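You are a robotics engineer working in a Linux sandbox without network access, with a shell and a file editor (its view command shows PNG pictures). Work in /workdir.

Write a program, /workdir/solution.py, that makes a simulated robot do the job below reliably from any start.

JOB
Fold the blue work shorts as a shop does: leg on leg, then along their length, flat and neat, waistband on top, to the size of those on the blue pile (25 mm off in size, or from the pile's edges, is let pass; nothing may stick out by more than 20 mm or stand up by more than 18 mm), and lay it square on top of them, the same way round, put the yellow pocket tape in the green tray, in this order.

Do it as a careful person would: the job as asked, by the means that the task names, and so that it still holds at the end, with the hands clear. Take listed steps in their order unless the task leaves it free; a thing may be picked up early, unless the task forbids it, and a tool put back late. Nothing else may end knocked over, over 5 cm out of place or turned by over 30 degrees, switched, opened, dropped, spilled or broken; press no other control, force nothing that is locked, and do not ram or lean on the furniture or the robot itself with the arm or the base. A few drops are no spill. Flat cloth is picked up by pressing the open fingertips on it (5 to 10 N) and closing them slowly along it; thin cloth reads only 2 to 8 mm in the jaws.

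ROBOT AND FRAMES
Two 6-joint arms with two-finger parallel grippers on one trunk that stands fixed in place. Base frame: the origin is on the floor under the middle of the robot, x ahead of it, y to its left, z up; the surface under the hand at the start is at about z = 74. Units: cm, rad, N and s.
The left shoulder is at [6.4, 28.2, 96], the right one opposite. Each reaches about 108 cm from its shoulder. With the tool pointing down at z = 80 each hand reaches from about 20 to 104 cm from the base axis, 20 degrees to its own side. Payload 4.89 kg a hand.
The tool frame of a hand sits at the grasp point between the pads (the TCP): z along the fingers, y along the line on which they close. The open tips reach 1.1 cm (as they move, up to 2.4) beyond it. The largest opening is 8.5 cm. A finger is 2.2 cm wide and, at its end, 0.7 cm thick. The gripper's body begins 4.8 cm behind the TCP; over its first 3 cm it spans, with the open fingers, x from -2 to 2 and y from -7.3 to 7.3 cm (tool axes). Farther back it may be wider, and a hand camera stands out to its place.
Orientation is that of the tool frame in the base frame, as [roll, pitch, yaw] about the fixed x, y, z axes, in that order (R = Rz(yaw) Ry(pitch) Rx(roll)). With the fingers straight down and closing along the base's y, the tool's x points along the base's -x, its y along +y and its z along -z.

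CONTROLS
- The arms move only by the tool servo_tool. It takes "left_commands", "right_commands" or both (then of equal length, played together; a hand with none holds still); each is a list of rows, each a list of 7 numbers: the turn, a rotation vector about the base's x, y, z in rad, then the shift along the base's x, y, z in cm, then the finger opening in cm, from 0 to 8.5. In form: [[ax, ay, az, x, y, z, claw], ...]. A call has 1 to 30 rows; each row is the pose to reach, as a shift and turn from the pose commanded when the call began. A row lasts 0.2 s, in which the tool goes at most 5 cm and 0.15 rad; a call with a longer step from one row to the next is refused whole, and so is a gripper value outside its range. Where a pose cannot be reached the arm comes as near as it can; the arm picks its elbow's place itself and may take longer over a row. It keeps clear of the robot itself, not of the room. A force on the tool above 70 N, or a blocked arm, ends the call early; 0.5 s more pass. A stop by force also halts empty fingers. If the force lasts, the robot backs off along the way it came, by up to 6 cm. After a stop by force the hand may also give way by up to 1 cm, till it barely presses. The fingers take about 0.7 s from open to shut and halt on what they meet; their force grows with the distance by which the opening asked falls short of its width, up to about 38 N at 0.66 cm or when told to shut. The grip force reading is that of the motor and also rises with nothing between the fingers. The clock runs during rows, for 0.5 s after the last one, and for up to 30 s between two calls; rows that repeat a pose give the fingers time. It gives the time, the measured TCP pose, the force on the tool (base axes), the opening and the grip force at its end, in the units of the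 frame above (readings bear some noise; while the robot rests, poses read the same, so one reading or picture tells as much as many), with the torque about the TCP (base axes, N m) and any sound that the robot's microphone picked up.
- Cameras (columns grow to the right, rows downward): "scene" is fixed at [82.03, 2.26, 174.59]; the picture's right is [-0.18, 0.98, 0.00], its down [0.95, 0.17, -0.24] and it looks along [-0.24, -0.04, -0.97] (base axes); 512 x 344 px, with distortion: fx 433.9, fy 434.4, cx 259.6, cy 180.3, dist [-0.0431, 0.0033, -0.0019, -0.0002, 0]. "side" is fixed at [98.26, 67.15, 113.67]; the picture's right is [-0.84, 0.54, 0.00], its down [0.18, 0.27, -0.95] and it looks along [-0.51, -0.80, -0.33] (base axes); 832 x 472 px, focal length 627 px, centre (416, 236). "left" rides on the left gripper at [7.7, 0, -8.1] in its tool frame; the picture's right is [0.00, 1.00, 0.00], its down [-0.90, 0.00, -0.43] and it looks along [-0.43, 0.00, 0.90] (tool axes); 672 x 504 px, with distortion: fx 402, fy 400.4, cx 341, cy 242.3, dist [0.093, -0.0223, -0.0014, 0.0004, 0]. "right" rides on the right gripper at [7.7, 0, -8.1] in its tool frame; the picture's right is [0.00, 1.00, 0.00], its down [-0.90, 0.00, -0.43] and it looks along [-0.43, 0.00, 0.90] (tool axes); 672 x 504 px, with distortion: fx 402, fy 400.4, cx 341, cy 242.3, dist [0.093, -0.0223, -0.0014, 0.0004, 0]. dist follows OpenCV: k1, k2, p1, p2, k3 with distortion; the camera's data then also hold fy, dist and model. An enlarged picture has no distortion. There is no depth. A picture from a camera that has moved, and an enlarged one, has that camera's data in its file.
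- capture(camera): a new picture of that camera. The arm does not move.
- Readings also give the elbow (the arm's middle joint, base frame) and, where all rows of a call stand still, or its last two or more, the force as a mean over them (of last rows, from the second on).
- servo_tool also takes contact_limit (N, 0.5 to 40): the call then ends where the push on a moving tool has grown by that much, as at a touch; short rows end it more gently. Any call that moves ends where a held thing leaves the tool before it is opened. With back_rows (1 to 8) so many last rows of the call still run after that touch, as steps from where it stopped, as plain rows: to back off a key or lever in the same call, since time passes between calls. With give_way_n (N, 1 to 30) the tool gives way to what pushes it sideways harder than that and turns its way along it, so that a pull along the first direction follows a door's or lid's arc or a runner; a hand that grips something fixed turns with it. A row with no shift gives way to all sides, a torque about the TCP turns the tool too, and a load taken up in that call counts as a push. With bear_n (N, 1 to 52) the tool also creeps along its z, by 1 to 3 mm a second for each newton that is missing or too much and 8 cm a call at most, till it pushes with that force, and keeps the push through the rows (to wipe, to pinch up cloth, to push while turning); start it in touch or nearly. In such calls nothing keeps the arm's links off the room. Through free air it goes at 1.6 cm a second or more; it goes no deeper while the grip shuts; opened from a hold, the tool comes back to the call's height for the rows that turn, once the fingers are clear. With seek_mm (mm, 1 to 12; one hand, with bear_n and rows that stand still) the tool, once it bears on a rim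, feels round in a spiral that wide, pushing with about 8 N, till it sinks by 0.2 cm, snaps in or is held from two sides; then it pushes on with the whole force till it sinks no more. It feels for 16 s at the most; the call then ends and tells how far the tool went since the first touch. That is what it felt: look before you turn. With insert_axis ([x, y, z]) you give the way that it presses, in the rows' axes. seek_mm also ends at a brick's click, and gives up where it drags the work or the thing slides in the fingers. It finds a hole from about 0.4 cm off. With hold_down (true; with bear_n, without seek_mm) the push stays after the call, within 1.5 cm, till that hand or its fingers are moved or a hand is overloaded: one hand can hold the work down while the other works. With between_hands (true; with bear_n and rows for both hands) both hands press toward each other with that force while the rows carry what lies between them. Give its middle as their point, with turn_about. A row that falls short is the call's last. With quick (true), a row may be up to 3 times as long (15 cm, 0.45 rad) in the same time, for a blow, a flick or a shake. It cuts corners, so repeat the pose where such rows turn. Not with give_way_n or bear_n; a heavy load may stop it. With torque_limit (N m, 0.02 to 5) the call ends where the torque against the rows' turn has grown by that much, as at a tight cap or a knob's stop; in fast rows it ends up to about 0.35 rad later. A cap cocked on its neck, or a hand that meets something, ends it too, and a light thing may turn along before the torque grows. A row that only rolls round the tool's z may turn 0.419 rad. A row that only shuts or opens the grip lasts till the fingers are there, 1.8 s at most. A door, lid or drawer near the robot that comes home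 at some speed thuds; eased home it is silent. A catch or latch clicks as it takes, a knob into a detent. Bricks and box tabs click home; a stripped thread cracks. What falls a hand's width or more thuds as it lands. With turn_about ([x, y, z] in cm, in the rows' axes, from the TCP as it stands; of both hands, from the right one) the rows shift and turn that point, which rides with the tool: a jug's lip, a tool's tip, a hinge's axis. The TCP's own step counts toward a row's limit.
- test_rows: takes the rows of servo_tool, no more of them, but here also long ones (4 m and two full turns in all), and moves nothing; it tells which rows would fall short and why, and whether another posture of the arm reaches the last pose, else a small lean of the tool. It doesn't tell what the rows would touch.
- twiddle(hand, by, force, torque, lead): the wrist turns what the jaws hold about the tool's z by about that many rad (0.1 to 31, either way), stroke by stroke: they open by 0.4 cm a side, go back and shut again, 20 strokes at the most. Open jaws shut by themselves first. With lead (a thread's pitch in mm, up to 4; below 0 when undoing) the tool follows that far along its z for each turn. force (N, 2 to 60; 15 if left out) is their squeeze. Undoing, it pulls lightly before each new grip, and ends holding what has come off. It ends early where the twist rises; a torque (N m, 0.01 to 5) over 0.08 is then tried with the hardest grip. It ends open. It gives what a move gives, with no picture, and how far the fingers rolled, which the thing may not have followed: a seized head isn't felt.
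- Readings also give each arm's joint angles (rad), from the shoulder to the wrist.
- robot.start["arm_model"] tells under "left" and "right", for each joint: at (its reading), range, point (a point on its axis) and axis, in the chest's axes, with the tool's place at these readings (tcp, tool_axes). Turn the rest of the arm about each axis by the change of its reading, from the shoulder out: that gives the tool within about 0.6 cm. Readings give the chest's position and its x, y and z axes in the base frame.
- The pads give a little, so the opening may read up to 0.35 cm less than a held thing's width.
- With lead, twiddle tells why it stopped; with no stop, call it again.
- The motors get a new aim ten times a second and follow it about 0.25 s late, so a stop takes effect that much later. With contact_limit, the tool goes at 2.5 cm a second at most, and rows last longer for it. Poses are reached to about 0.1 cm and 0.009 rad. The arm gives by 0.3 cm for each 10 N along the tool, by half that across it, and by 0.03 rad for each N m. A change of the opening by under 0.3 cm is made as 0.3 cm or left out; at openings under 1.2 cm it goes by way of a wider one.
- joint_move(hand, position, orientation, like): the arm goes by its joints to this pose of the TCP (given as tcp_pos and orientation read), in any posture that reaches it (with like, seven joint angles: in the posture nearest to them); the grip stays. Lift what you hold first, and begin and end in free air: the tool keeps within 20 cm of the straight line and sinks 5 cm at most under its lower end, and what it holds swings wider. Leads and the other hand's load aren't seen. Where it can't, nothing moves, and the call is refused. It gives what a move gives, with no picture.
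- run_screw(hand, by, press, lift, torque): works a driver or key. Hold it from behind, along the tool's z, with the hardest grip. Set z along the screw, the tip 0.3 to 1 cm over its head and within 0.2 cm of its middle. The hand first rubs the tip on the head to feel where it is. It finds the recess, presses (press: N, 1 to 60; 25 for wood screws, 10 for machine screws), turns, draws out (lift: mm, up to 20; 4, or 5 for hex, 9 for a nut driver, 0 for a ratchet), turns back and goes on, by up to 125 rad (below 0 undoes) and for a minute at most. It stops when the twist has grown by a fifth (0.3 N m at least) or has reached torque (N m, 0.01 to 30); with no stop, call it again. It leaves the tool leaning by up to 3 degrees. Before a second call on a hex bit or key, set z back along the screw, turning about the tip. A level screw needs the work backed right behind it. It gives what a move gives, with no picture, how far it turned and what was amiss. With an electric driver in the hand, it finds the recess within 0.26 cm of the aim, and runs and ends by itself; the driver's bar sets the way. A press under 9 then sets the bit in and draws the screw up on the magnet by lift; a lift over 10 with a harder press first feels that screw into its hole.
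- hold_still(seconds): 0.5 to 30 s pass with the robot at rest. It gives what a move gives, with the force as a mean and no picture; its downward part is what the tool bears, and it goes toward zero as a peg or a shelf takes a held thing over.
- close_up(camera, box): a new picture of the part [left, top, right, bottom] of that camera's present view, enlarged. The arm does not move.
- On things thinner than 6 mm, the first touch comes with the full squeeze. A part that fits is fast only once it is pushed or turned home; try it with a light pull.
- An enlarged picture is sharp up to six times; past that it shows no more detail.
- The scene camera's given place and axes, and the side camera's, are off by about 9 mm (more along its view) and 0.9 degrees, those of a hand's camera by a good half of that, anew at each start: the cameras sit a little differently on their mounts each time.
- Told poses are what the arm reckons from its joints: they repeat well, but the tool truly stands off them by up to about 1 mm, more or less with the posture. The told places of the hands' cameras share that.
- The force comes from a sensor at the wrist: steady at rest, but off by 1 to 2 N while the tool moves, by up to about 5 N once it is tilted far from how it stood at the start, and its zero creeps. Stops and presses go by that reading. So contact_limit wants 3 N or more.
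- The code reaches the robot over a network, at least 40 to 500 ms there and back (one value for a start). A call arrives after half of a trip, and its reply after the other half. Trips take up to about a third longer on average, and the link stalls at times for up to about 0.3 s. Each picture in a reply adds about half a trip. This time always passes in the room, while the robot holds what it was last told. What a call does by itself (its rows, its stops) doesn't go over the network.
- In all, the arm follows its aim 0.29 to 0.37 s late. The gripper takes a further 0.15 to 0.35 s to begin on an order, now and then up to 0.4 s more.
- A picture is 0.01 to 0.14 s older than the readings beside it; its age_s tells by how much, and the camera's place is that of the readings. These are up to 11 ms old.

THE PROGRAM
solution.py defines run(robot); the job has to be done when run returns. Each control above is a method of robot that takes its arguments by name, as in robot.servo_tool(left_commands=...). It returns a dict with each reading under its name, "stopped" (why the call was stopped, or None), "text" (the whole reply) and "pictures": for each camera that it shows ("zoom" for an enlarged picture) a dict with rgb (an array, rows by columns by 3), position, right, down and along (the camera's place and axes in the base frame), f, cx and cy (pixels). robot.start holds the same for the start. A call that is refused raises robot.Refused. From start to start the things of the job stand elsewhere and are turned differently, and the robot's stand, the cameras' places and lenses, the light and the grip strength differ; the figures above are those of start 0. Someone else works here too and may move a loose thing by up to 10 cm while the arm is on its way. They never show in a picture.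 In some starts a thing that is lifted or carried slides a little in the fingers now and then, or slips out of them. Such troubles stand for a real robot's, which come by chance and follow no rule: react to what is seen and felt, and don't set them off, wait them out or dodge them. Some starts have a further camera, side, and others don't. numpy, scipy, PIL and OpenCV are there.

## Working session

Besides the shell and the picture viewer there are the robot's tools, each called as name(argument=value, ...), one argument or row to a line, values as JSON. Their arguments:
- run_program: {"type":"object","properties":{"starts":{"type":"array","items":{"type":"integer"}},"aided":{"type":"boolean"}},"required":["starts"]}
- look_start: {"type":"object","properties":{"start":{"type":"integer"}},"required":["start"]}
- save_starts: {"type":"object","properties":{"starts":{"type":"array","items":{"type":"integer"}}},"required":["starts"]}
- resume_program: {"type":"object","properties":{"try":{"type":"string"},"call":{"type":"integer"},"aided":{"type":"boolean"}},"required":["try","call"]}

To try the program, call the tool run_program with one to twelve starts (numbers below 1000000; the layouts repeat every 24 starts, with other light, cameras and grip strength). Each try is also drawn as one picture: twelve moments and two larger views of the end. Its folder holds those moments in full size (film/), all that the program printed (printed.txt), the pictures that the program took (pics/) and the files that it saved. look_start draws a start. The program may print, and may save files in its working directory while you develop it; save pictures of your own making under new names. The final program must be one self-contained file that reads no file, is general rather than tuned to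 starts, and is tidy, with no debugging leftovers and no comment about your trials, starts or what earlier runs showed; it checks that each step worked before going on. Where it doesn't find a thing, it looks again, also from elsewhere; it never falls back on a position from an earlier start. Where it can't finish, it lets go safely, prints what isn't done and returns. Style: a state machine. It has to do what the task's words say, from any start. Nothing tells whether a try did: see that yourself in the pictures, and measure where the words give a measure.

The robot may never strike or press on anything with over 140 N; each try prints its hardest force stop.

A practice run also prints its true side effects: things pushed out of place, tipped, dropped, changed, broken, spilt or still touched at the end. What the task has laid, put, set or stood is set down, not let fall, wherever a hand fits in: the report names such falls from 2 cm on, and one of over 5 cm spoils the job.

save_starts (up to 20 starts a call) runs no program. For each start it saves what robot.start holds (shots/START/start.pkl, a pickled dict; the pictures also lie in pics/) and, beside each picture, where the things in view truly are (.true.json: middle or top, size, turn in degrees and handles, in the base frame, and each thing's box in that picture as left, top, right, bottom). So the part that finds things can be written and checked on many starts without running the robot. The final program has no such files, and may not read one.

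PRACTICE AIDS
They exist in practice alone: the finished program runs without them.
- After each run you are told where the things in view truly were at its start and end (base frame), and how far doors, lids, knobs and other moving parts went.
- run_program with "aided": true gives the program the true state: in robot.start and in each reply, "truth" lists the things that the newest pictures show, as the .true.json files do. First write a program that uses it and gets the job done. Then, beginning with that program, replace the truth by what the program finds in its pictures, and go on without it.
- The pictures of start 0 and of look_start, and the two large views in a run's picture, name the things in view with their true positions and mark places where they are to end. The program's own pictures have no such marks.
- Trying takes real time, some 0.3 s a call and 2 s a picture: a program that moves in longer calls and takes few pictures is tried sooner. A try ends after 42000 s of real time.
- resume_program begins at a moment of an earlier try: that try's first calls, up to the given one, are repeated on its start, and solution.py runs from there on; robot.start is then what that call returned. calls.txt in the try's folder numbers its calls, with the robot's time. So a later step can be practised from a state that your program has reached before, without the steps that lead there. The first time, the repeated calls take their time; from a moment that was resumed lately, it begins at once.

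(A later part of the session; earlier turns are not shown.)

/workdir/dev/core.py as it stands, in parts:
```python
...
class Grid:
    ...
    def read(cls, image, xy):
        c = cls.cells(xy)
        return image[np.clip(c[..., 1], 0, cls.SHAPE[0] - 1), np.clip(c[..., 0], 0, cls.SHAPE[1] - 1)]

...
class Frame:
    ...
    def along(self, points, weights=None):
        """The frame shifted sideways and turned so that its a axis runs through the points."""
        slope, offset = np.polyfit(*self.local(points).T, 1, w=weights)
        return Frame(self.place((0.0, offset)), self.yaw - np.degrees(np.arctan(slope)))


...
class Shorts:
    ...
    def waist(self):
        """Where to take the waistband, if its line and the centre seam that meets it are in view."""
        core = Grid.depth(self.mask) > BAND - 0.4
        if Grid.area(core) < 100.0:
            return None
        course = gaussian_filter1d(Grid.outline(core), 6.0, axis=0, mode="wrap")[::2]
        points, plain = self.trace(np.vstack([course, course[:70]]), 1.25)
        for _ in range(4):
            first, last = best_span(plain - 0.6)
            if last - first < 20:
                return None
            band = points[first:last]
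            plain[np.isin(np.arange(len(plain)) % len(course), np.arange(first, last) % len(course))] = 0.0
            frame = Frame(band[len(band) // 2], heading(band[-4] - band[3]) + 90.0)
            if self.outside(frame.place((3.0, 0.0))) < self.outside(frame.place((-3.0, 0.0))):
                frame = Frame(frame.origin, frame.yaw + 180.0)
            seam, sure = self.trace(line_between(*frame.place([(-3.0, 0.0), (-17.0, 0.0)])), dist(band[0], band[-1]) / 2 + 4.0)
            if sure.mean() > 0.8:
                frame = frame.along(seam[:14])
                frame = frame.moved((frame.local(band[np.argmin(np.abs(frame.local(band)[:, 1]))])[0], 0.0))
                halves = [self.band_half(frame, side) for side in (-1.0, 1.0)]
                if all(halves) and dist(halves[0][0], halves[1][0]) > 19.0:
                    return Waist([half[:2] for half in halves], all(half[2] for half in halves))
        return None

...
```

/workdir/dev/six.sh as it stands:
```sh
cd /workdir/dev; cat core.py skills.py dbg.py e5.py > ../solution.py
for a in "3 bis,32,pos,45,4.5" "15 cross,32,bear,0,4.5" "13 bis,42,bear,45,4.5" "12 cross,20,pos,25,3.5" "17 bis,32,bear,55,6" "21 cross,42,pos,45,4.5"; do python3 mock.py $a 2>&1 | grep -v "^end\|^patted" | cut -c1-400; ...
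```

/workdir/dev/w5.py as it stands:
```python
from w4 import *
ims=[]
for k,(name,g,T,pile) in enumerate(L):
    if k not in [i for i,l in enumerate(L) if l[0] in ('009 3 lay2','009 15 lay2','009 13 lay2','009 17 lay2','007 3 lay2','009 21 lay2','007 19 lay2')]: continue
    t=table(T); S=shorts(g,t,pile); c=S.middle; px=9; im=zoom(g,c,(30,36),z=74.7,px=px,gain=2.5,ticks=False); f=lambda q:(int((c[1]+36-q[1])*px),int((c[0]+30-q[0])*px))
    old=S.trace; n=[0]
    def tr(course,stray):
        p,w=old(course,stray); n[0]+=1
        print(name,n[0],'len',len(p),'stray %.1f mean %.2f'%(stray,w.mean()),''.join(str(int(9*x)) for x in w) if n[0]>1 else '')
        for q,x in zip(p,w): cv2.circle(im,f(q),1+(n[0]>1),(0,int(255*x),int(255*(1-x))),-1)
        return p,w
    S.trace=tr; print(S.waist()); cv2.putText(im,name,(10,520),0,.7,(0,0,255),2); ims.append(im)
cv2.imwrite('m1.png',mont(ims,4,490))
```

View /workdir/dev/m1.png

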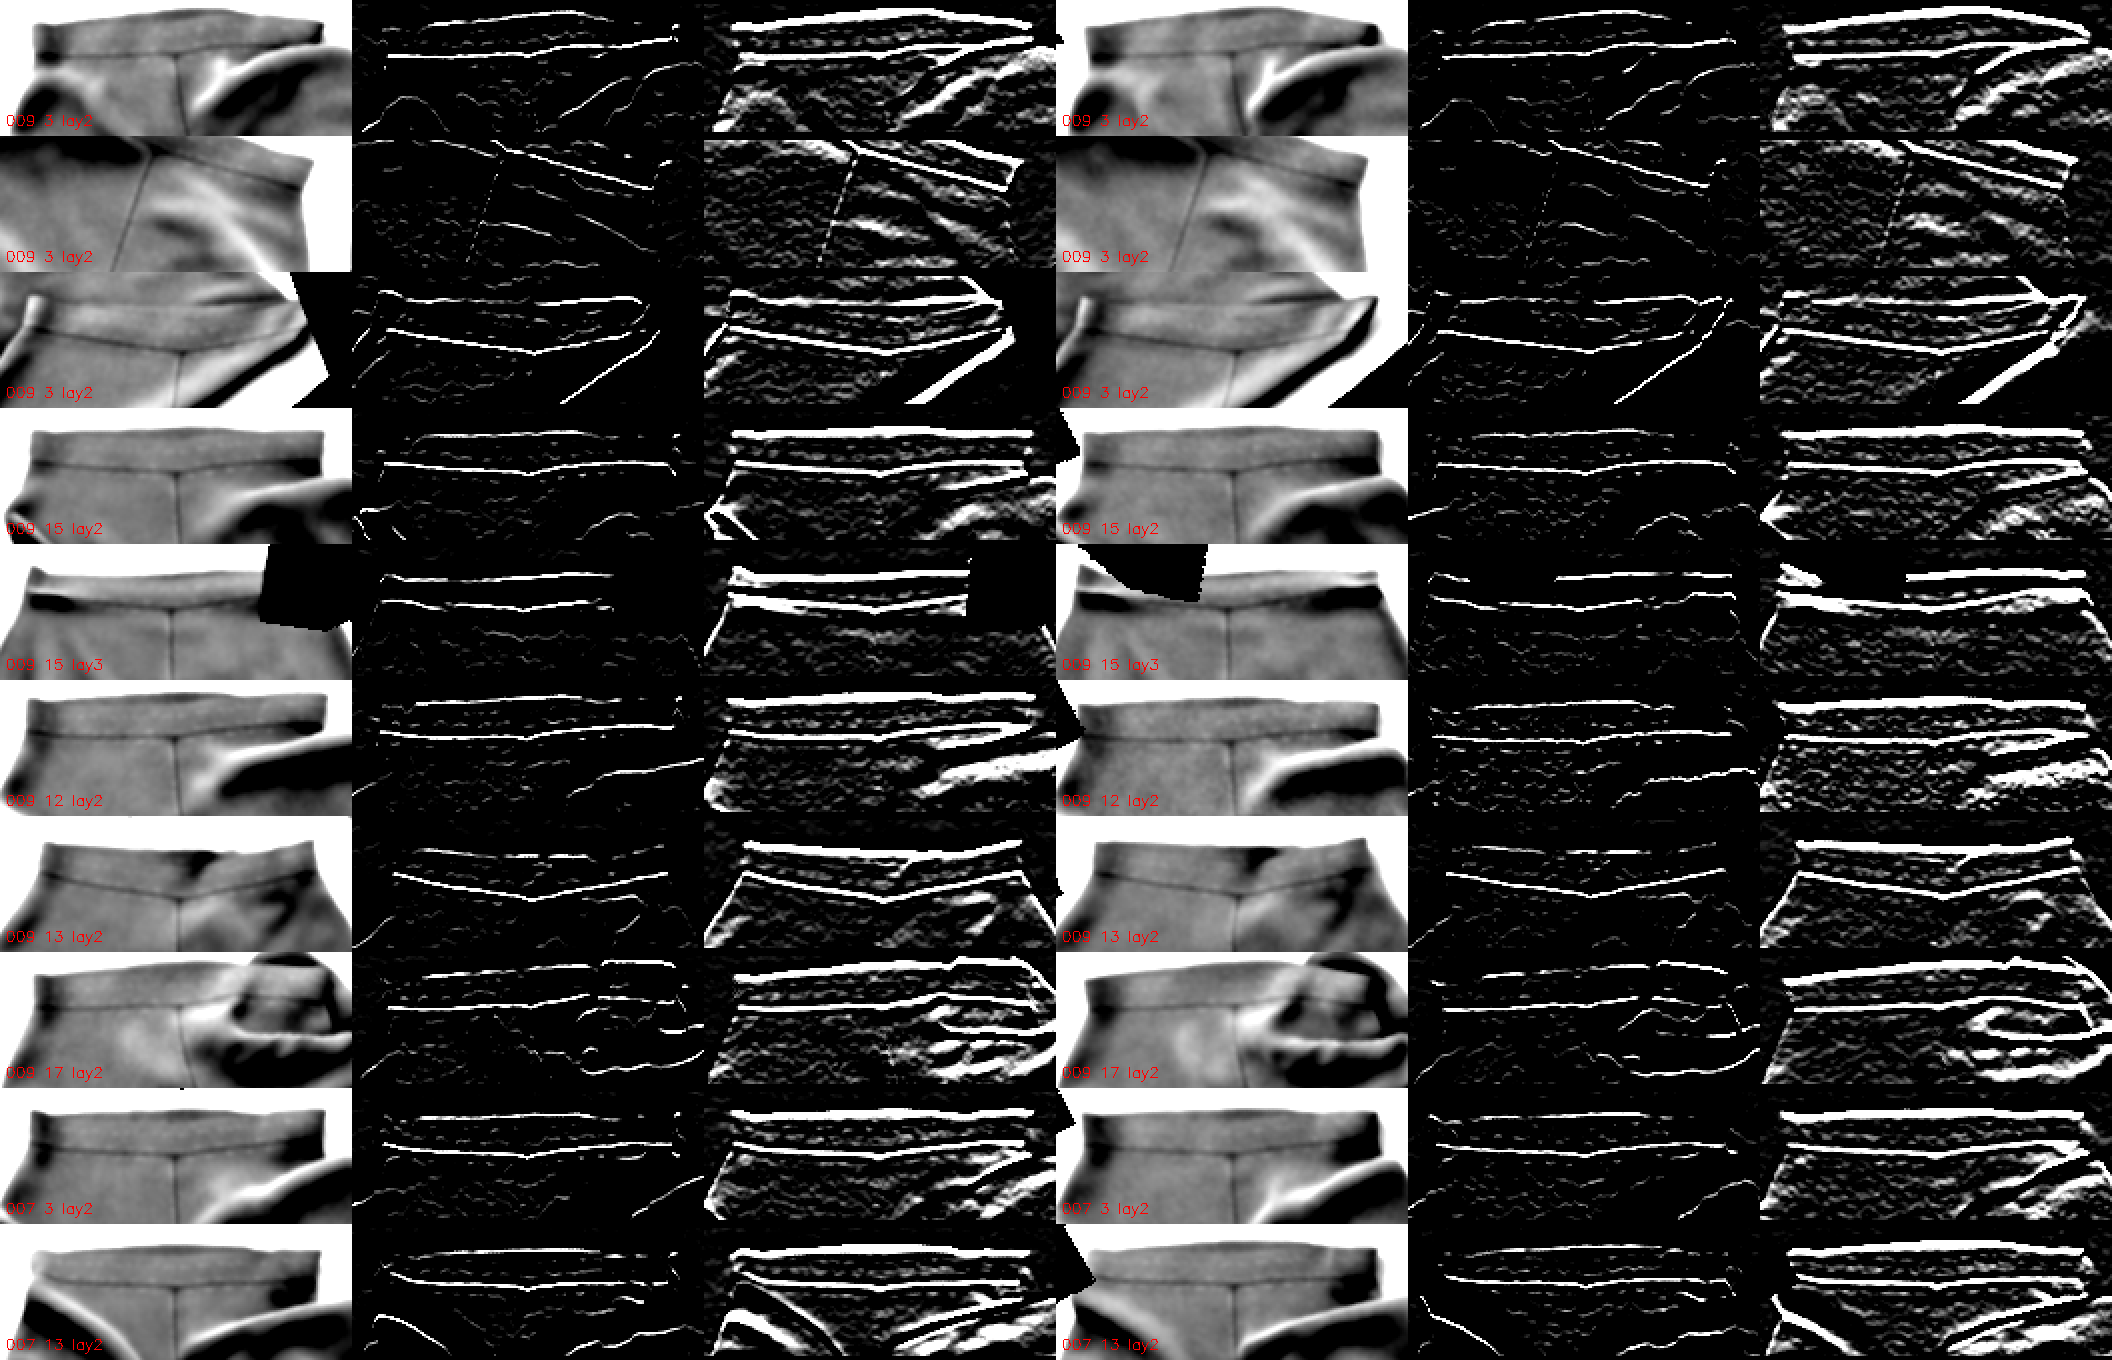

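```bash
cd /workdir/dev && sed -i 's/core = Grid.depth(self.mask) > BAND - 0.4/core = Grid.depth(self.mask) > BAND + 0.4/; s/course\[:70\]\]), 1.25)/course[:70]]), 2.0)/' core.py && python3 w4.py | grep -v "heap\|lay4\|double"
```

```text
009 3 lay2 area 1526 0.01s (True, [2.3, 3.3])
009 3 lay2 area 1470 0.01s None
009 3 lay2 area 1376 0.01s None
009 3 lay2 area 1478 0.01s (False, [6.4, 5.4])
009 15 lay2 area 1522 0.01s (True, [1.9, 2.4])
009 15 lay3 area 2075 0.01s (True, [1.3, 3.0])
009 12 lay2 area 1480 0.01s (True, [1.8, 2.5])
009 12 lay3 area 2077 0.01s (True, [2.4, 2.9])
009 13 lay2 area 1569 0.01s (True, [2.2, 2.3])
009 13 lay3 area 1549 0.01s (True, [3.0, 4.3])
009 17 lay2 area 1504 0.01s None
009 17 lay3 area 1438 0.01s (True, [1.9, 2.5])
009 21 lay2 area 1312 0.01s None
009 21 lay2 area 1200 0.01s None
009 21 lay2 area 1403 0.01s None
009 21 lay2 area 1397 0.01s None
007 3 lay2 area 1546 0.01s (True, [2.1, 2.3])
007 3 lay3 area 1116 0.01s None
007 13 lay2 area 1561 0.01s (True, [2.4, 2.5])
007 13 lay3x area 1474 0.01s None
007 15 lay2 area 1539 0.01s (True, [2.0, 2.7])
007 15 lay3 area 1142 0.01s None
007 16 lay2 area 1394 0.01s None
007 16 lay2 area 1582 0.01s None
007 16 stretchW area 963 0.01s None
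007 16 stretchW area 1344 0.01s None
007 19 lay2 area 1406 0.01s None
007 19 lay3 area 1396 0.01s None
```

View /workdir/dev/m1.png

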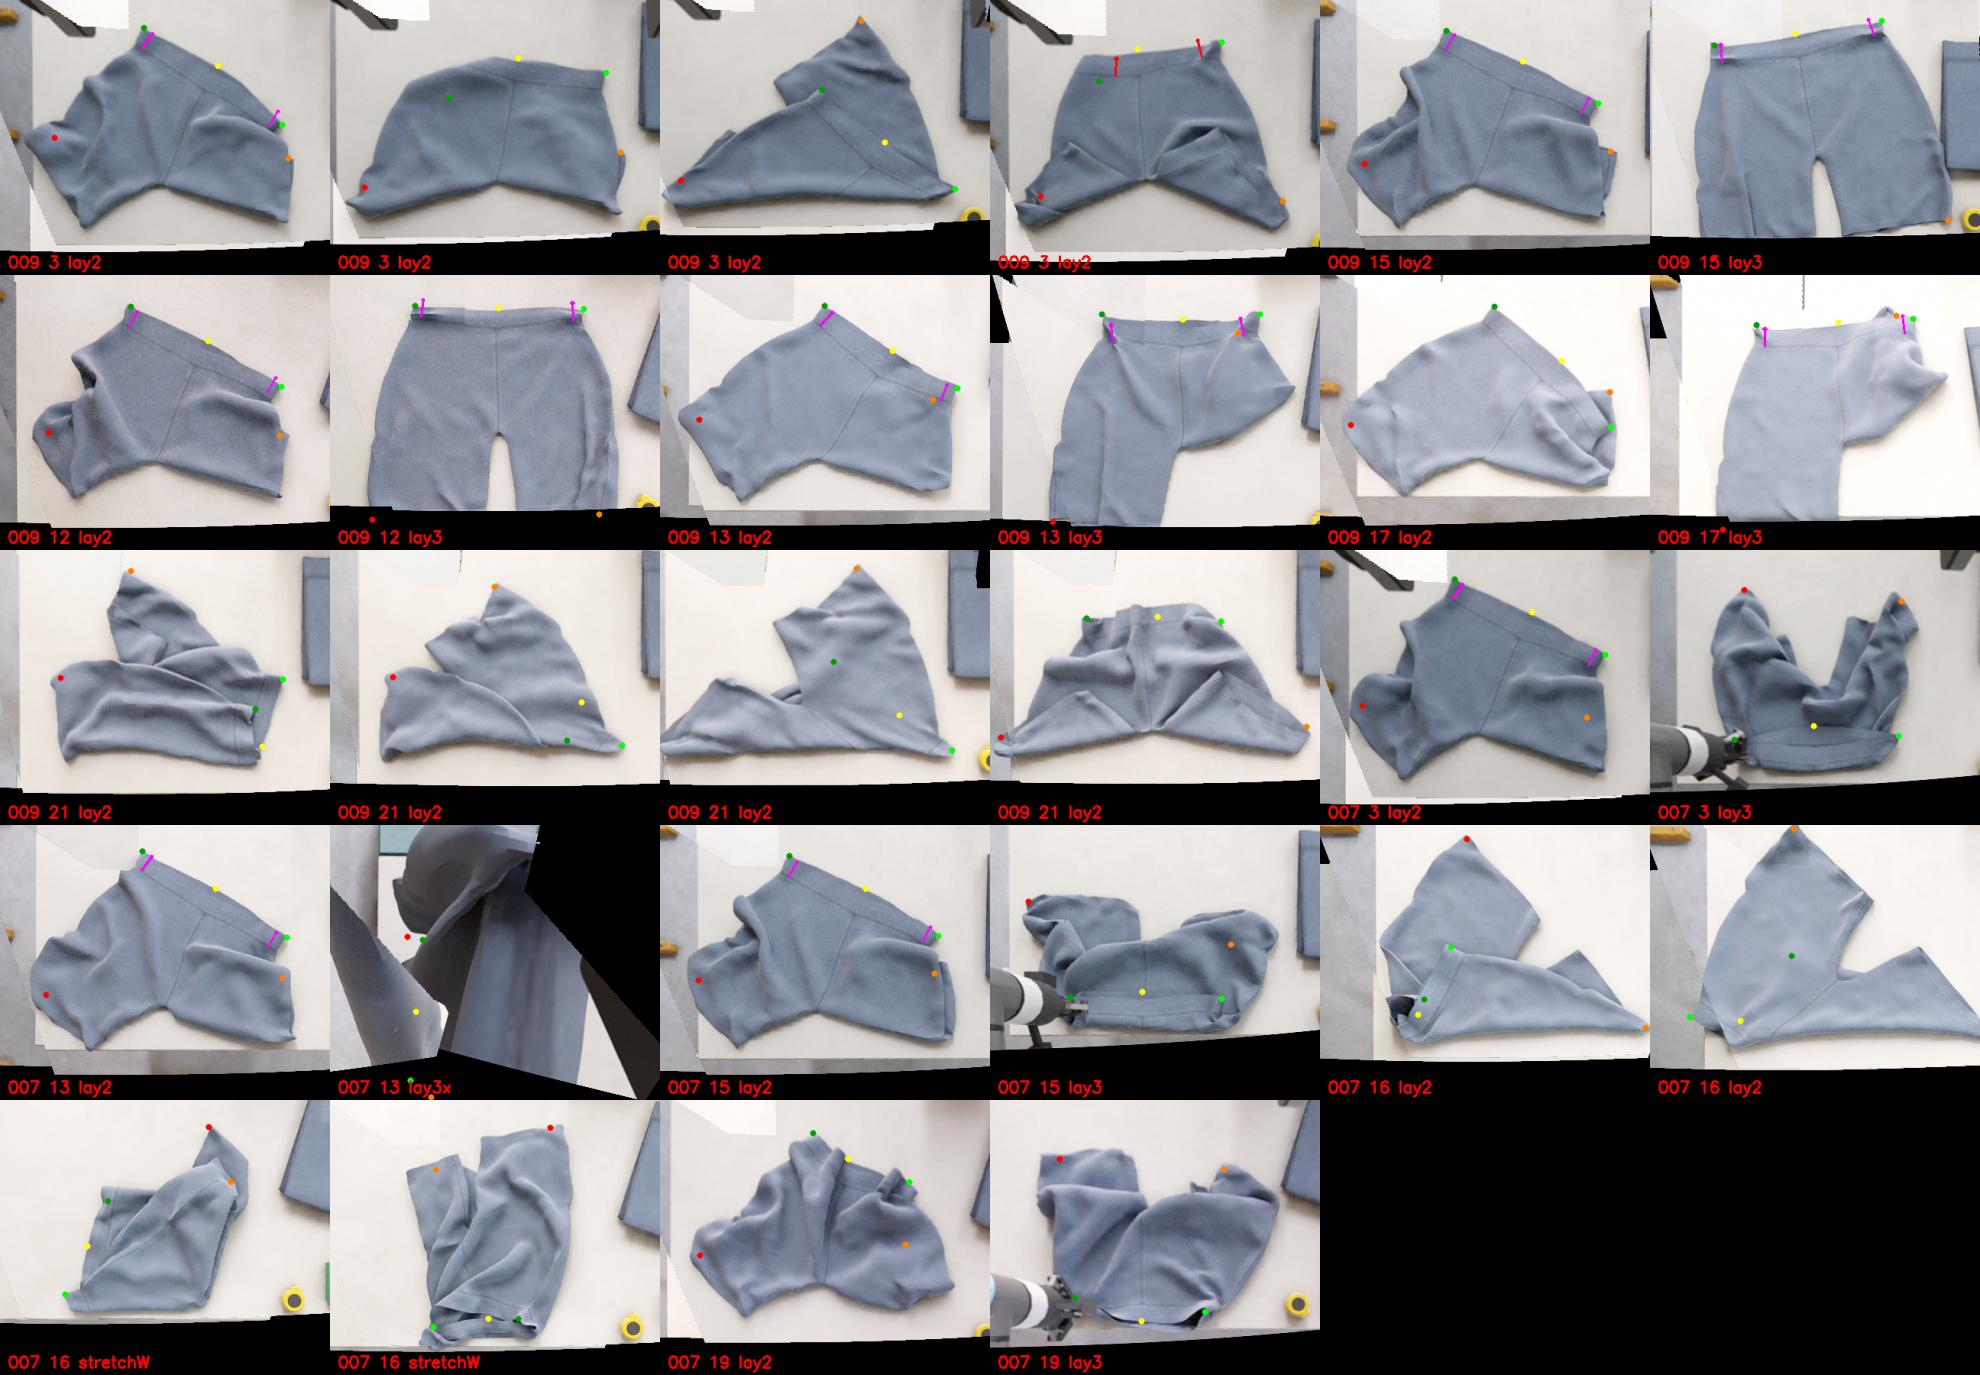

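```bash
cd /workdir/dev && sed -i "s/in ('009 3 lay2','009 15 lay2','009 13 lay2','009 17 lay2','007 3 lay2','009 21 lay2','007 19 lay2')/in ('009 3 lay2','009 17 lay2','009 21 lay2','007 19 lay2')/" w5.py && python3 w5.py
```

```text
009 3 lay2 1 len 300 stray 2.0 mean 0.22 
009 3 lay2 2 len 29 stray 17.0 mean 1.00 99999999999999999999999999999
009 3 lay2 3 len 39 stray 6.0 mean 0.87 999999999999999999999999999999999900000
009 3 lay2 4 len 39 stray 6.0 mean 0.85 999999999999999999995999750099999999000
Waist(grips=[(array([92.7, 24. ]), array([ 0.8, -0.6])), (array([75.7, -3.6]), array([ 0.9, -0.5]))], whole=True)
009 3 lay2 1 len 318 stray 2.0 mean 0.23 
009 3 lay2 2 len 29 stray 13.5 mean 1.00 99999999999999999999999999999
009 3 lay2 3 len 39 stray 6.0 mean 0.52 001349978439844968461041034900362484670
009 3 lay2 4 len 39 stray 6.0 mean 0.96 999999999999997699999999999999999999990
None
009 3 lay2 1 len 311 stray 2.0 mean 0.20 
None
009 3 lay2 1 len 322 stray 2.0 mean 0.28 
009 3 lay2 2 len 29 stray 17.0 mean 1.00 99999999999999999999999999999
009 3 lay2 3 len 39 stray 6.0 mean 0.68 999999999999999999999999994000000000000
009 3 lay2 4 len 39 stray 6.0 mean 0.64 999999999999999699980082000099990000000
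Waist(grips=[(array([88.4, 24.5]), array([ 1., -0.])), (array([92.6,  5.6]), array([1. , 0.3]))], whole=False)
009 17 lay2 1 len 301 stray 2.0 mean 0.34 
009 17 lay2 2 len 30 stray 19.0 mean 0.77 009999999993000999999999999950
None
009 21 lay2 1 len 303 stray 2.0 mean 0.30 
None
009 21 lay2 1 len 287 stray 2.0 mean 0.25 
None
009 21 lay2 1 len 340 stray 2.0 mean 0.28 
None
009 21 lay2 1 len 311 stray 2.0 mean 0.27 
009 21 lay2 2 len 29 stray 14.2 mean 0.78 79346999999959149999800299995
None
007 19 lay2 1 len 294 stray 2.0 mean 0.24 
None
```

View /workdir/dev/m1.png

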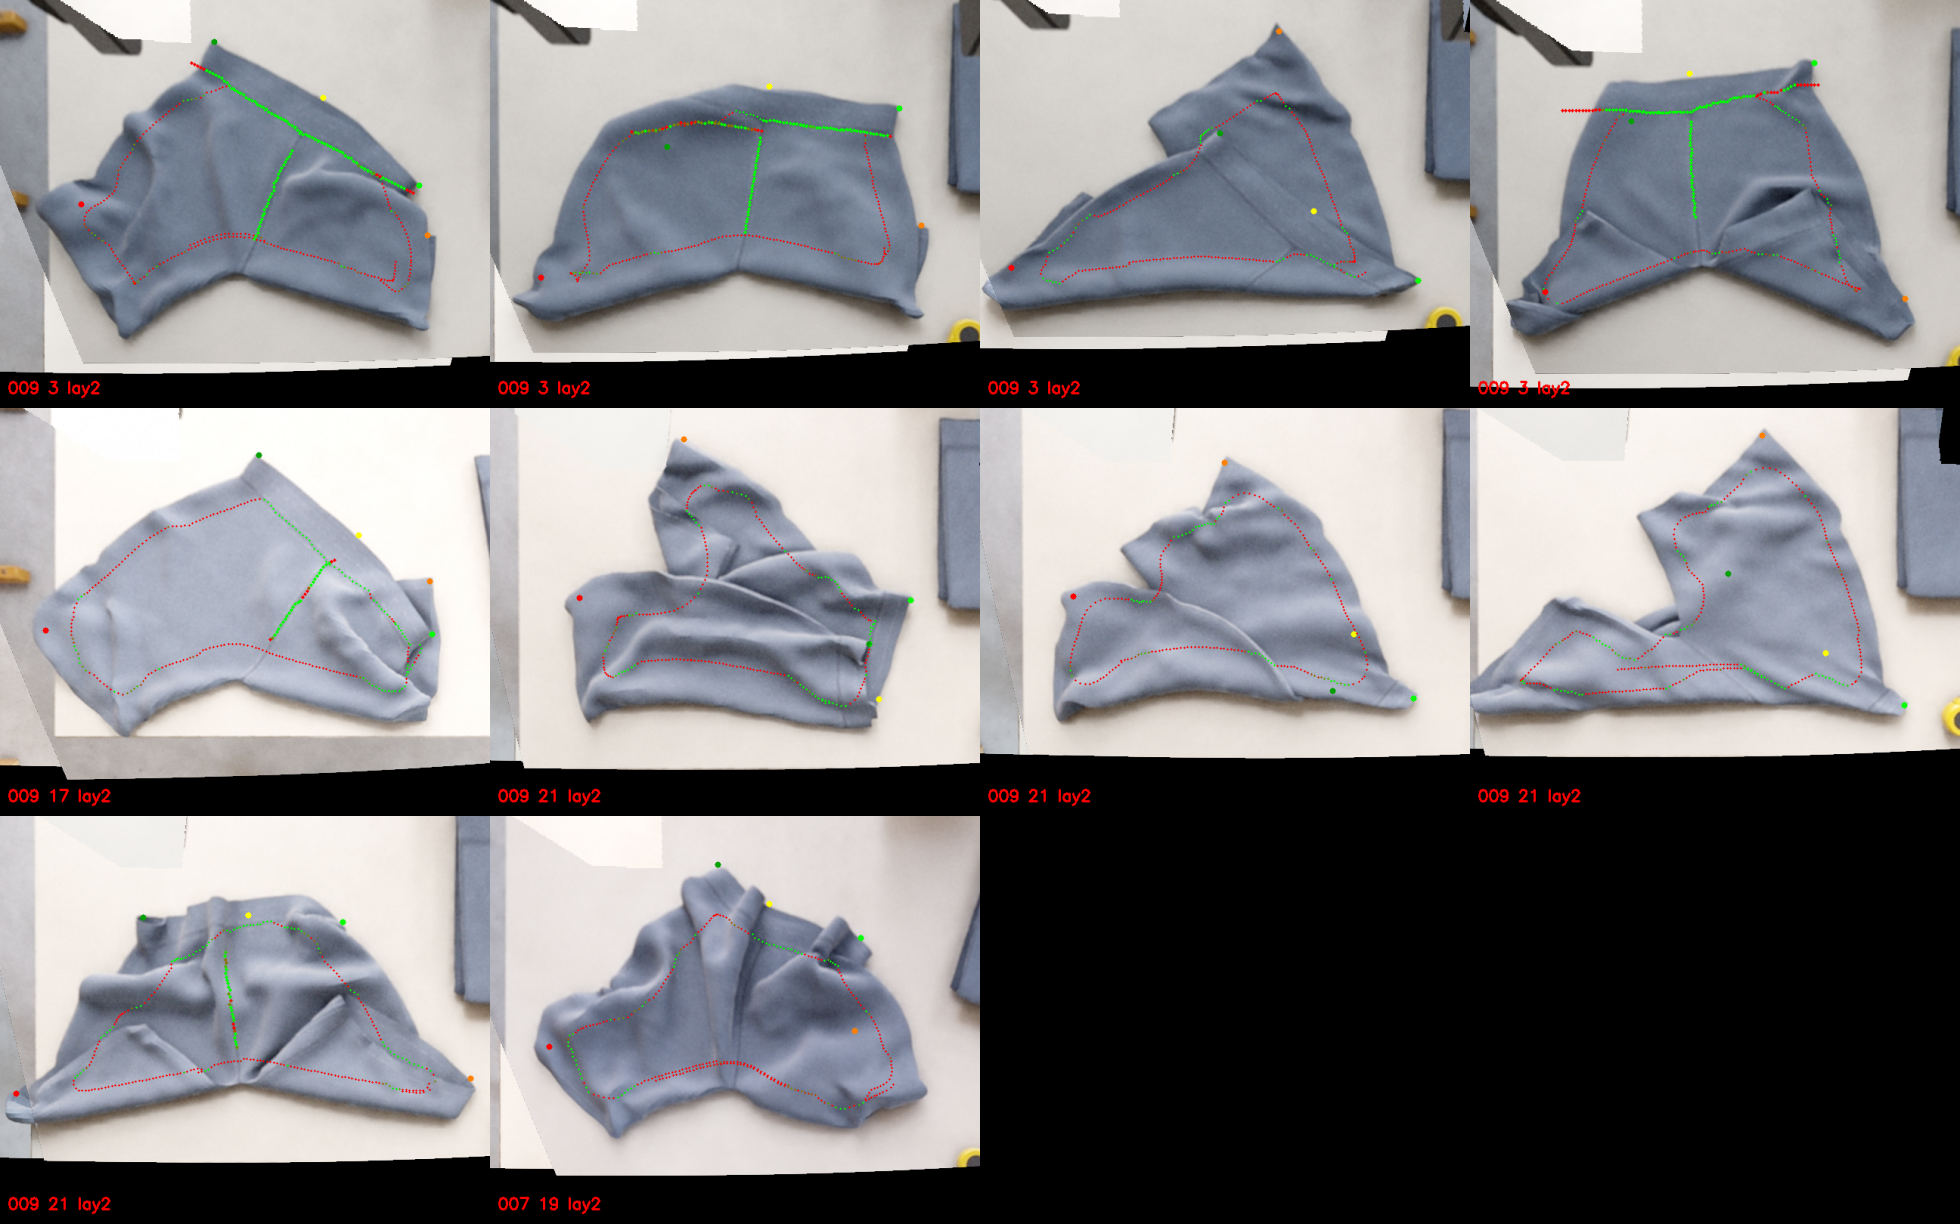

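```bash
cd /workdir/dev && python3 - <<'E'
s=open('core.py').read()
s=s.replace("if sure.mean() > 0.8:","if sure.mean() > 0.7:")
s=s.replace("frame = frame.along(seam[:14])","frame = frame.along(seam, sure)")
open('core.py','w').write(s)
E
python3 w5.py | grep -A4 "^009 17\|^009 21 lay2 2"; python3 w4.py | grep -v None
```

```text
009 17 lay2 1 len 301 stray 2.0 mean 0.34 
009 17 lay2 2 len 30 stray 19.0 mean 0.77 009999999993000999999999999950
009 17 lay2 3 len 39 stray 6.0 mean 0.90 999999999999999999999999999999999990000
009 17 lay2 4 len 39 stray 6.0 mean 0.77 999956999999999902999999940000099999909
Waist(grips=[(array([83.6, 24.2]), array([ 0.7, -0.7])), (array([60.6,  1.6]), array([ 0.7, -0.8]))], whole=True)
009 21 lay2 1 len 303 stray 2.0 mean 0.30 
None
009 21 lay2 1 len 287 stray 2.0 mean 0.25 
--
009 21 lay2 2 len 29 stray 14.2 mean 0.78 79346999999959149999800299995
009 21 lay2 3 len 39 stray 6.0 mean 0.50 999026003999999992000999999500000000000
009 21 lay2 4 len 39 stray 6.0 mean 0.63 999299999999999999700000999999500000000
None
007 19 lay2 1 len 294 stray 2.0 mean 0.24 
009 3 lay2 area 1526 0.01s (True, [2.3, 3.2])
009 3 lay2 area 1478 0.01s (False, [6.3, 3.3])
009 15 lay2 area 1522 0.01s (True, [2.0, 2.3])
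009 15 lay3 area 2075 0.01s (True, [1.3, 3.0])
009 12 lay2 area 1480 0.01s (True, [1.6, 2.7])
009 12 lay3 area 2077 0.01s (True, [2.3, 3.0])
009 13 lay2 area 1569 0.01s (True, [2.2, 2.3])
009 13 lay3 area 1549 0.01s (True, [3.1, 4.3])
009 17 lay2 area 1504 0.01s (True, [2.6, 1.5])
009 17 lay3 area 1438 0.01s (True, [1.9, 2.5])
007 3 lay2 area 1546 0.01s (True, [2.0, 2.3])
007 13 lay2 area 1561 0.01s (True, [2.5, 2.4])
007 15 lay2 area 1539 0.01s (True, [2.0, 2.8])
007 15 lay3 area 1142 0.01s (False, [7.5, 15.4])
```

```bash
cd /workdir/runs && grep -h "^span\|^lay\|^run\|^most\|^rise\|^doubled" 009_start3/log.txt 009_start21/log.txt 007_start16/log.txt | sed 's/np.float64//g' | cut -c1-150; echo; grep -v "own \[" 009_start17/log.txt | sed 's/np.float64//g' | cut -c1-260 | head -150
```

```text
lay2 [57. 16.] -0.6365814208984375
span 44.34592221906987
span 57.62692877019611
span 59.679408389527566
span 58.538793687616746
lay2 [41. 12.] 0.3047619163990021
span 40.574726168344576
span 49.77790131572065
span 62.22070260467095
span 66.86036355919686
lay2 [61. 10.] -0.5906600952148438
span 51.66196376445634
lay2 [61. 10.] -0.5906600952148438
span 56.36331519703219
lay3 [55.  6.] -0.5906600952148438
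span 25.962114705855534
lay3 [55.  6.] -0.5906600952148438
span 24.491020803551656

bis 32.0 bear 55.0 6.0
== survey
  #1 rows 4 wall 5 t 1.5  L [ 46.   27.  128.1] F[0.2 0.  0.5] o8.52 R [ 46.  -27.  128.1] F[-1.3 -0.6 -0.2] o8.52
  #2 capture left survey
  #3 capture right survey
  #4 rows 3 wall 11 t 3.0  L [ 58.   27.  134.1] F[-1.2  0.3 -1. ] o8.52 R [ 58. -27. 134.] F[0.7 0.1 0.4] o8.52
  #5 capture left survey
  #6 capture right survey
pile [ 60.8 -13.7] 9.211458397567554 tray (array([ 56. , -31.1]), 90.0) tape [65.2 30.4]
== tape
spot [ 52.5 -16.5]
  #7 rows 6 wall 21 t 5.8  L [70.5 30.6 96.2] F[ 0.7  0.  -0.6] o8.52
  #8 capture left tape
  #9 rows 4 wall 27 t 7.4  L [65.2 30.4 79.5] F[-0.3 -0.1  0.5] o8.52
  #10 rows 4 wall 32 t 9.3  L [65.3 30.5 76.5] F[0.2 0.1 0.1] o8.52
  #11 rows 1 wall 37 t 11.2  L [65.3 30.5 76.5] F[0.3 0.5 0.8] o5.93
== heap
  #12 rows 30 wall 59 t 17.8  L [ 70.5   7.5 116. ] F[-0.6  0.9  0. ] o8.47 R [ 44. -46. 116.] F[-0.3 -0.2  0.2] o8.52
  #13 capture left heap
  #14 capture right heap
== pinch1
  #15 rows 19 wall 213 t 23.8  L [66.3  7.6 83.4] F[ 0.4  0.4 -2.1] o0.53
[63.5  8.2] [ 1.  -0.2] ok True
lay2 [51. 22.] 0.2145899385213852
== tail
  #16 rows 30 wall 443 t 31.3  L [ 67.  47. 101.] F[-0.8  0.2 -0.7] o0.48 R [ 62.4   9.2 112.1] F[-0.8 -0.1 -0.8] o8.52
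  #17 rows 1 wall 487 t 33.0  L [ 66.9  47.1 101. ] F[-0.4 -0.5 -1.4] o0.48 R [ 62.4   9.1 112.2] F[-0.1  0.3 -0.3] o8.52
  #18 capture right tail
== pinch2
  #19 rows 21 wall 661 t 39.0  R [68.2 15.3 83.3] F[-1.  -0.3 -1.2] o0.48
[69.5 12.5] [-0.4  0.9] ok True
time: 39.0
left_tcp_pos: [66.91, 47.11, 100.98]
left_orientation: [3.14, 0.002, -3.133]
left_wrist_force: [-0.2, -0.4, -1.8]
left_wrist_torque: [0.0, -0.04, -0.05]
left_opening: 0.48
left_finger_force: 25.3
left_joint angles: [-0.304, 0.29, 0.0, 1.581, 1.873, 1.573, -0.297]
left_elbow: [17.8, 45.01, 136.7]
right_tcp_pos: [68.22, 15.27, 83.32]
right_orientation: [3.138, 0.0, -1.157]
right_wrist_force: [-1.0, -0.3, -1.2]
right_wrist_torque: [0.08, -0.14, 0.0]
right_opening: 0.48
right_finger_force: 24.9
right_joint angles: [0.585, 1.011, 0.0, 0.846, 1.854, 1.571, -1.4]
right_elbow: [35.59, -21.5, 118.62]
right joints allow a turn about the tool's z of: [4.363, -1.571]
chest position: [-0.01, 0.01, 95.99]
chest axes: [[1.0, 0.0, -0.0001], [0.0, 1.0, 0.0], [0.0001, 0.0, 1.0]]
== stretch2
  #20 rows 6 wall 716 t 40.9  L [ 72.7  40.1 115.9] F[-1.  -0.2 -2.5] o0.48 R [ 73.    3.5 116. ] F[ 1.2 -0.1 -1.5] o0.48
  #21 rows 17 wall 786 t 43.5 stopped in row 5 (left hand): the force on the tool changed by as much L [ 72.7  44.  116. ] F[-1.5 -3.  -2.6] o0.48 R [ 73.   -0.4 115.9] F[ 0.5  3.3 -1. ] o0.48
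span 44.057666125113116
== lay2
  #22 rows 30 wall 920 t 51.4  L [ 66.7  36.6 126.4] F[-0.3  0.  -0.9] o8.52 R [ 57.6  -0.2 125.6] F[-0.6 -0.6 -0.1] o8.52
  #23 capture left lay2
  #24 capture right lay2
waist 1.3420668 (np.float32(0.9830634), np.float32(1.0))
W (array([88.2, 22.8]), array([-1. , -0.1]), 118.9189224243164) (array([70. , -1.8]), array([-0.8,  0.6]), 121.08108520507812)
== pinchW
  #25 rows 21 wall 1159 t 63.2  L [84.4 21.6 83.2] F[-0.4  0.5 -1. ] o0.31 R [68.5  1.1 83.3] F[-1.   0.3 -1.4] o0.29
ok True {'left': (-48.37929200525484), 'right': (-90.73135977449388)}
lay3 [89. 22.] 10.0 3.4920557421677323
== stretchW
run 52.0
  #26 rows 18 wall 1241 t 67.7  L [ 35.5  25.7 125.1] F[-0.7 -0.5 -1.6] o0.31 R [ 40.    0.3 125.1] F[-0.4  0.1 -2.4] o0.24
  #27 rows 8 wall 1265 t 69.2 stopped in row 3 (left hand): the force on the tool changed by as much L [ 35.4  26.7 125.1] F[ 0.1 -1.7 -1.7] o0.31 R [ 40.2  -0.7 125.1] F[-0.6  0.9 -1.5] o0.24
span 27.85959693837212
  #28 capture side stretchW
== lay3
  #29 rows 30 wall 1372 t 76.9  L [ 69.4  33.  120.5] F[ 0.2  0.2 -0.1] o8.52 R [ 64.   -1.  120.1] F[ 0.3 -0.7 -0.2] o8.52
  #30 rows 1 wall 1377 t 78.8  L [ 69.4  33.  120.4] F[0.5 0.1 0.6] o8.52 R [ 63.8  -1.1 120.3] F[-0.4 -0.2  0. ] o8.52
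  #31 capture left lay3
  #32 capture right lay3
  #33 capture side lay3
seats [(array([89.1, 19.6]), (6.222629045050576), (26.5, np.float32(0.975))), (array([89.1, 19.6]), (4.674612942486964), (27.0, np.float32(0.87692136)))]
waist 1.1614367 (np.float32(0.7361997), np.float32(1.0)) [89.4 19.4]
rise 26.75 cb 0.2281530736223905
== pinchCK
gap 0.6637956285957287 {'left': (0.0, 5), 'right': (10.0, 5)}
  #34 rows 8 wall 1397 t 81.6  L [86.5 19.1 76.8] F[-0.6 -0.1  0.6] o4.51 R [64.7 17.2 76.8] F[ 0.3 -0.6  1.4] o4.51
  #35 rows 11 wall 1642 t 90.9  L [86.6 19.1 76.8] F[-0.3 -0.9  7. ] o0.79 R [64.8 17.3 76.9] F[1.1 2.3 6.8] o1.03
None
time: 90.9
left_tcp_pos: [86.57, 19.1, 76.83]
left_orientation: [-3.136, -0.002, -3.053]
left_wrist_force: [-0.3, -0.9, 7.0]
left_mean force: [-0.57, -0.37, 7.01]
left_wrist_torque: [-0.07, -0.01, -0.02]
left_opening: 0.79
left_finger_force: 10.7
left_joint angles: [0.115, 1.052, 0.0, 0.939, 1.991, 1.566, 0.202]
left_elbow: [42.6, 37.1, 116.99]
right_tcp_pos: [64.82, 17.31, 76.92]
right_orientation: [3.138, 0.173, -3.049]
right_wrist_force: [1.1, 2.3, 6.8]
right_mean force: [0.8, 1.25, 6.97]
right_wrist_torque: [-0.04, 0.07, -0.02]
right_opening: 1.03
right_finger_force: 24.7
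right_joint angles: [0.654, 0.993, 0.0, 1.114, 2.255, 1.66, 0.555]
right_elbow: [33.82, -19.81, 119.19]
left joints a
  #36 capture left pinchCK
  #37 capture right pinchCK
span 21.706189926148873 {'left': (0.8145212946896079), 'right': (0.8145212946896025)}
lay4 [93. 40.] 10.0 4.159563421100011
run 38.0 gaps [2, 1, 1, 1, 1, 2, 2, 2, 2, 2, 2, -1, 3, 2, -1, 4, 4]
== hangCK
  #38 rows 23 wall 1772 t 97.4  L [ 71.2  -8.  124.3] F[-0.1  0.6 -2.5] o0.65 R [ 53.8  -0.9 112.5] F[ 2.   2.1 -1.5] o0.96
  #39 capture side hangCK
  #40 capture scene hangCK
== lay4
  #41 rows 30 wall 1915 t 104.2  L [ 78.2  37.  110.8] F[ 0.1  0.1 -1.3] o7.61 R [ 67.6   8.  110.3] F[ 0.2 -0.1 -0.9] o7.61
  #42 rows 2 wall 1919 t 105.5  L [ 75.1  36.8 116.4] F[-0.1 -0.3 -0.2] o8.47 R [ 67.7   1.9 115.8] F[ 0.3 -0.5 -1. ] o8.52
  #43 capture left lay4
  #44 capture right lay4
  #45 capture side lay4
side [ 1.3  0.4  0.5  0.6  0.5  0.6  0.7  0.5  0.3  0.  -0.2 -0.4]
side [ 0.1 -0.4 -0.2  0.  -0.1  0.1  0.3  0.3  0.2 -0.1 -0.2 -0.2]
doubled [92.7 40.3] 12.742103390014917 waist edge [ 0.3 -0.2 -0.2 -0.4 -2.3  0.3  1.7] width 27.3
== pinchKM
gap 8.700000000000006 {'left': (0.0, -77), 'right': (0.0, 103)}
  #46 rows 10 wall 1945 t 108.6  L [66.5 31.5 76.8] F[-0.8  0.5  1.1] o6.00 R [71.2 10.3 76.8] F[ 0.1 -0.3 -0.3] o6.00
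  #47 rows 11 wall 2076 t 113.0  L [66.4 31.5 77. ] F[-1.5 -0.1  7.4] o1.13 R [71.2 10.5 76.9] F[-0.5  2.2  7.6] o0.89
None
time: 113.0
left_tcp_pos: [66.38, 31.46, 76.96]
left_orientation: [3.138, -0.003, 1.787]
left_wrist_force: [-1.5, -0.1, 7.4]
left_mean force: [-0.28, 0.01, 7.26]
left_wrist_torque: [-0.1, -0.08, -0.02]
left_opening: 1.13
left_finger_force: 23.8
left_joint angles: [-0.045, 0.609, 0.0, 1.824, 2.435, 1.574, -1.4]
left_elbow: [30.29, 42.4, 130.9]
right_tcp_pos: [71.22, 10.47, 76.91]
right_orientation: [-3.14, 0.005, -1.345]
right_wrist_force: [-0.5, 2.2, 7.6]
right_mean force: [-0.4, 0.63, 7.53]
right_wrist_torque: [0.06, -0.02, 0.03]
right_opening: 0.89
right_finger_force: 14.3
right_joint angles: [0.515, 1.049, 0.0, 0.948, 1.998, 1.566, -1.281]
right_elbow: [37.71, -23.2, 117.21]
left joints a
  #48 capture left pinchKM
  #49 capture right pinchKM
```

```bash
cd /workdir/dev && cat > chain.py <<'E'
"""2-D flap on a lagging hand: where does its free end land?"""
import numpy as np, cv2
def hand(rows,start,wn,dt,T):
    t=np.arange(0,T,dt); P=np.vstack([start,rows]); tt=np.arange(len(P))*0.2
    ts=np.floor(t/0.1)*0.1+0.05
    aim=np.c_[np.interp(ts,tt,P[:,0]),np.interp(ts,tt,P[:,1])]; x=np.array(start,float); v=np.zeros(2); out=[]
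    for a in aim: v+=dt*(wn*wn*(a-x)-2*wn*v); x=x+dt*v; out.append(x)
    return np.array(out)
def flap(H,L,dt,damp=0.6,mu=0.6,c=3.0):
    n=int(L/2)+1; l=L/(n-1); x=H[0]+np.c_[np.zeros(n),-l*np.arange(n)]; v=np.zeros((n,2)); tr=[]; EI=981*c**3
    for h in H:
        k=np.zeros((n,2)); k[1:-1]=x[2:]-2*x[1:-1]+x[:-2]; f=np.zeros((n,2)); f[2:]-=k[1:-1]; f[1:-1]+=2*k[1:-1]; f[:-2]-=k[1:-1]
        v+=dt*(f*EI/l**4-[0,981]-damp*v); p=x+dt*v; p[0]=h
        for it in range(14):
            for s in (0,1):
                d=p[s+1::2]-p[s:-1:2]; e=np.linalg.norm(d,axis=1,keepdims=True); cor=0.5*d*(e-l)/e; p[s:-1:2]+=cor; p[s+1::2]-=cor
            p[0]=h
        pen=np.maximum(-p[:,1],0); p[:,1]+=pen; dx=p[:,0]-x[:,0]; p[:,0]-=np.sign(dx)*np.minimum(abs(dx),mu*pen)
        v=(p-x)/dt; x=p; tr.append(x)
    return np.array(tr)
def trial(start,rows,wn,**k):
    dt=0.002; H=hand(np.array(rows,float),start,wn,dt,0.2*len(rows)+0.8); return H,[flap(H,L,dt,**k) for L in (24.5,17.0)]
def line(p,q,n): return list(np.linspace(p,q,n+1)[1:])
if __name__=='__main__':
  A=19;E=(2.5,1.3)
  V={'plain':((A,28),[(A,24)]+line((A,24),E,6)),
   'A':((A-20,28),[(A-10,28),(A,28),(A,20),(A-4,12)]+line((A-4,12),E,4)),
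   'B':((A-20,28),[(A-10,28),(A,24),(A,16),(A-4,10)]+line((A-4,10),E,4)),
   'C':((A-20,28),[(A-10,28),(A,28),(A,28),(A,18),(A-4,10)]+line((A-4,10),E,4)),
   'D':((A-26,28),[(A-13,28),(A,28),(A-2,18),(A-7,10)]+line((A-7,10),E,3)),
   'E':((A-26,28),[(A-13,28),(A,26),(A-2,14),(A-7,8)]+line((A-7,8),E,3)),
   'F':((A,28),[(A-8,28),(A-16,28),(A-8,28),(A,27),(A,17),(A-5,10)]+line((A-5,10),E,3)),
   'G':((A-20,29),[(A-10,27),(A,22),(A,12),(A-5,8)]+line((A-5,8),E,3)),
   'H':((A-12,28),[(A,26),(A,16),(A-4,10)]+line((A-4,10),E,4))}
  ims=[]
  for name,(s,r) in V.items():
    row=[]
    for wn in (7,10,14):
        H,F=trial(s,r,wn); print(name,wn,'end',[f[-1,-1].round(1) for f in F],'max',[f[:,-1,0].max().round(1) for f in F],end=' | ')
        im=np.full((150,330,3),255,np.uint8)
        for f,col in zip(F,((255,0,0),(0,150,0))):
            for x in f[::50]: cv2.polylines(im,[np.int32(np.c_[x[:,0]+20,32-x[:,1]]*4.5)],False,col,1)
        cv2.putText(im,f'{name} {wn}',(270,15),0,.5,(0,0,255)); row.append(im)
    print(); ims.append(np.hstack(row))
  cv2.imwrite('m1.png',np.vstack(ims))
E
time python3 chain.py | sed 's/array//g; s/np.float64//g'
```

```text
plain 7 end [([18.6,  0. ]), ([13.2,  0. ])] max [(19.0), (19.0)] | plain 10 end [([18.3,  0. ]), ([13.5,  0. ])] max [(19.3), (19.0)] | plain 14 end [([18.3,  0. ]), ([13.5,  0. ])] max [(19.0), (19.1)] | 
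A 7 end [([18.7,  0. ]), ([17.,  0.])] max [(21.3), (22.6)] | A 10 end [([18.7,  0. ]), ([19.3,  0. ])] max [(24.3), (25.9)] | A 14 end [([26.8,  0. ]), ([19.2,  0. ])] max [(29.3), (28.1)] | 
B 7 end [([10.6,  0. ]), ([19.4,  0. ])] max [(14.0), (22.6)] | B 10 end [([10.5,  0. ]), ([19.3,  0. ])] max [(16.1), (25.8)] | B 14 end [([10.5,  0. ]), ([19.3,  0. ])] max [(17.3), (28.0)] | 
C 7 end [([25.9,  0. ]), ([13.7,  0. ])] max [(26.3), (22.7)] | C 10 end [([26.8,  0. ]), ([13.7,  0. ])] max [(29.8), (26.0)] | C 14 end [([26.8,  0. ]), ([14.2,  0. ])] max [(32.2), (28.2)] | 
D 7 end [([18.7,  0. ]), ([15.9,  0. ])] max [(19.8), (22.8)] | D 10 end [([26.8,  0. ]), ([16.5,  0. ])] max [(27.5), (26.8)] | D 14 end [([26.8,  0. ]), ([16.4,  0. ])] max [(32.8), (29.4)] | 
E 7 end [([10.6,  0. ]), ([19.2,  0. ])] max [(14.4), (22.8)] | E 10 end [([14.6,  0. ]), ([19.3,  0. ])] max [(17.7), (26.7)] | E 14 end [([14.6,  0. ]), ([19.3,  0. ])] max [(19.9), (29.3)] | 
F 7 end [([14.7,  0. ]), ([19.3,  0. ])] max [(19.1), (24.8)] | F 10 end [([14.6,  0. ]), ([19.3,  0. ])] max [(20.0), (28.5)] | F 14 end [([18.7,  0. ]), ([19.2,  0. ])] max [(21.9), (31.0)] | 
G 7 end [([6.5, 0. ]), ([19.4,  0. ])] max [(11.2), (22.6)] | G 10 end [([6.4, 0. ]), ([19.3,  0. ])] max [(12.6), (25.9)] | G 14 end [([6.4, 0. ]), ([19.3,  0. ])] max [(13.7), (27.9)] | 
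H 7 end [([6.5, 0. ]), ([19.4,  0. ])] max [(12.3), (22.5)] | H 10 end [([6.4, 0. ]), ([19.3,  0. ])] max [(12.9), (24.9)] | H 14 end [([10.5,  0. ]), ([19.3,  0. ])] max [(13.6), (26.4)] | 
real	0m19.211s
user	0m19.206s
sys	0m0.048s
```

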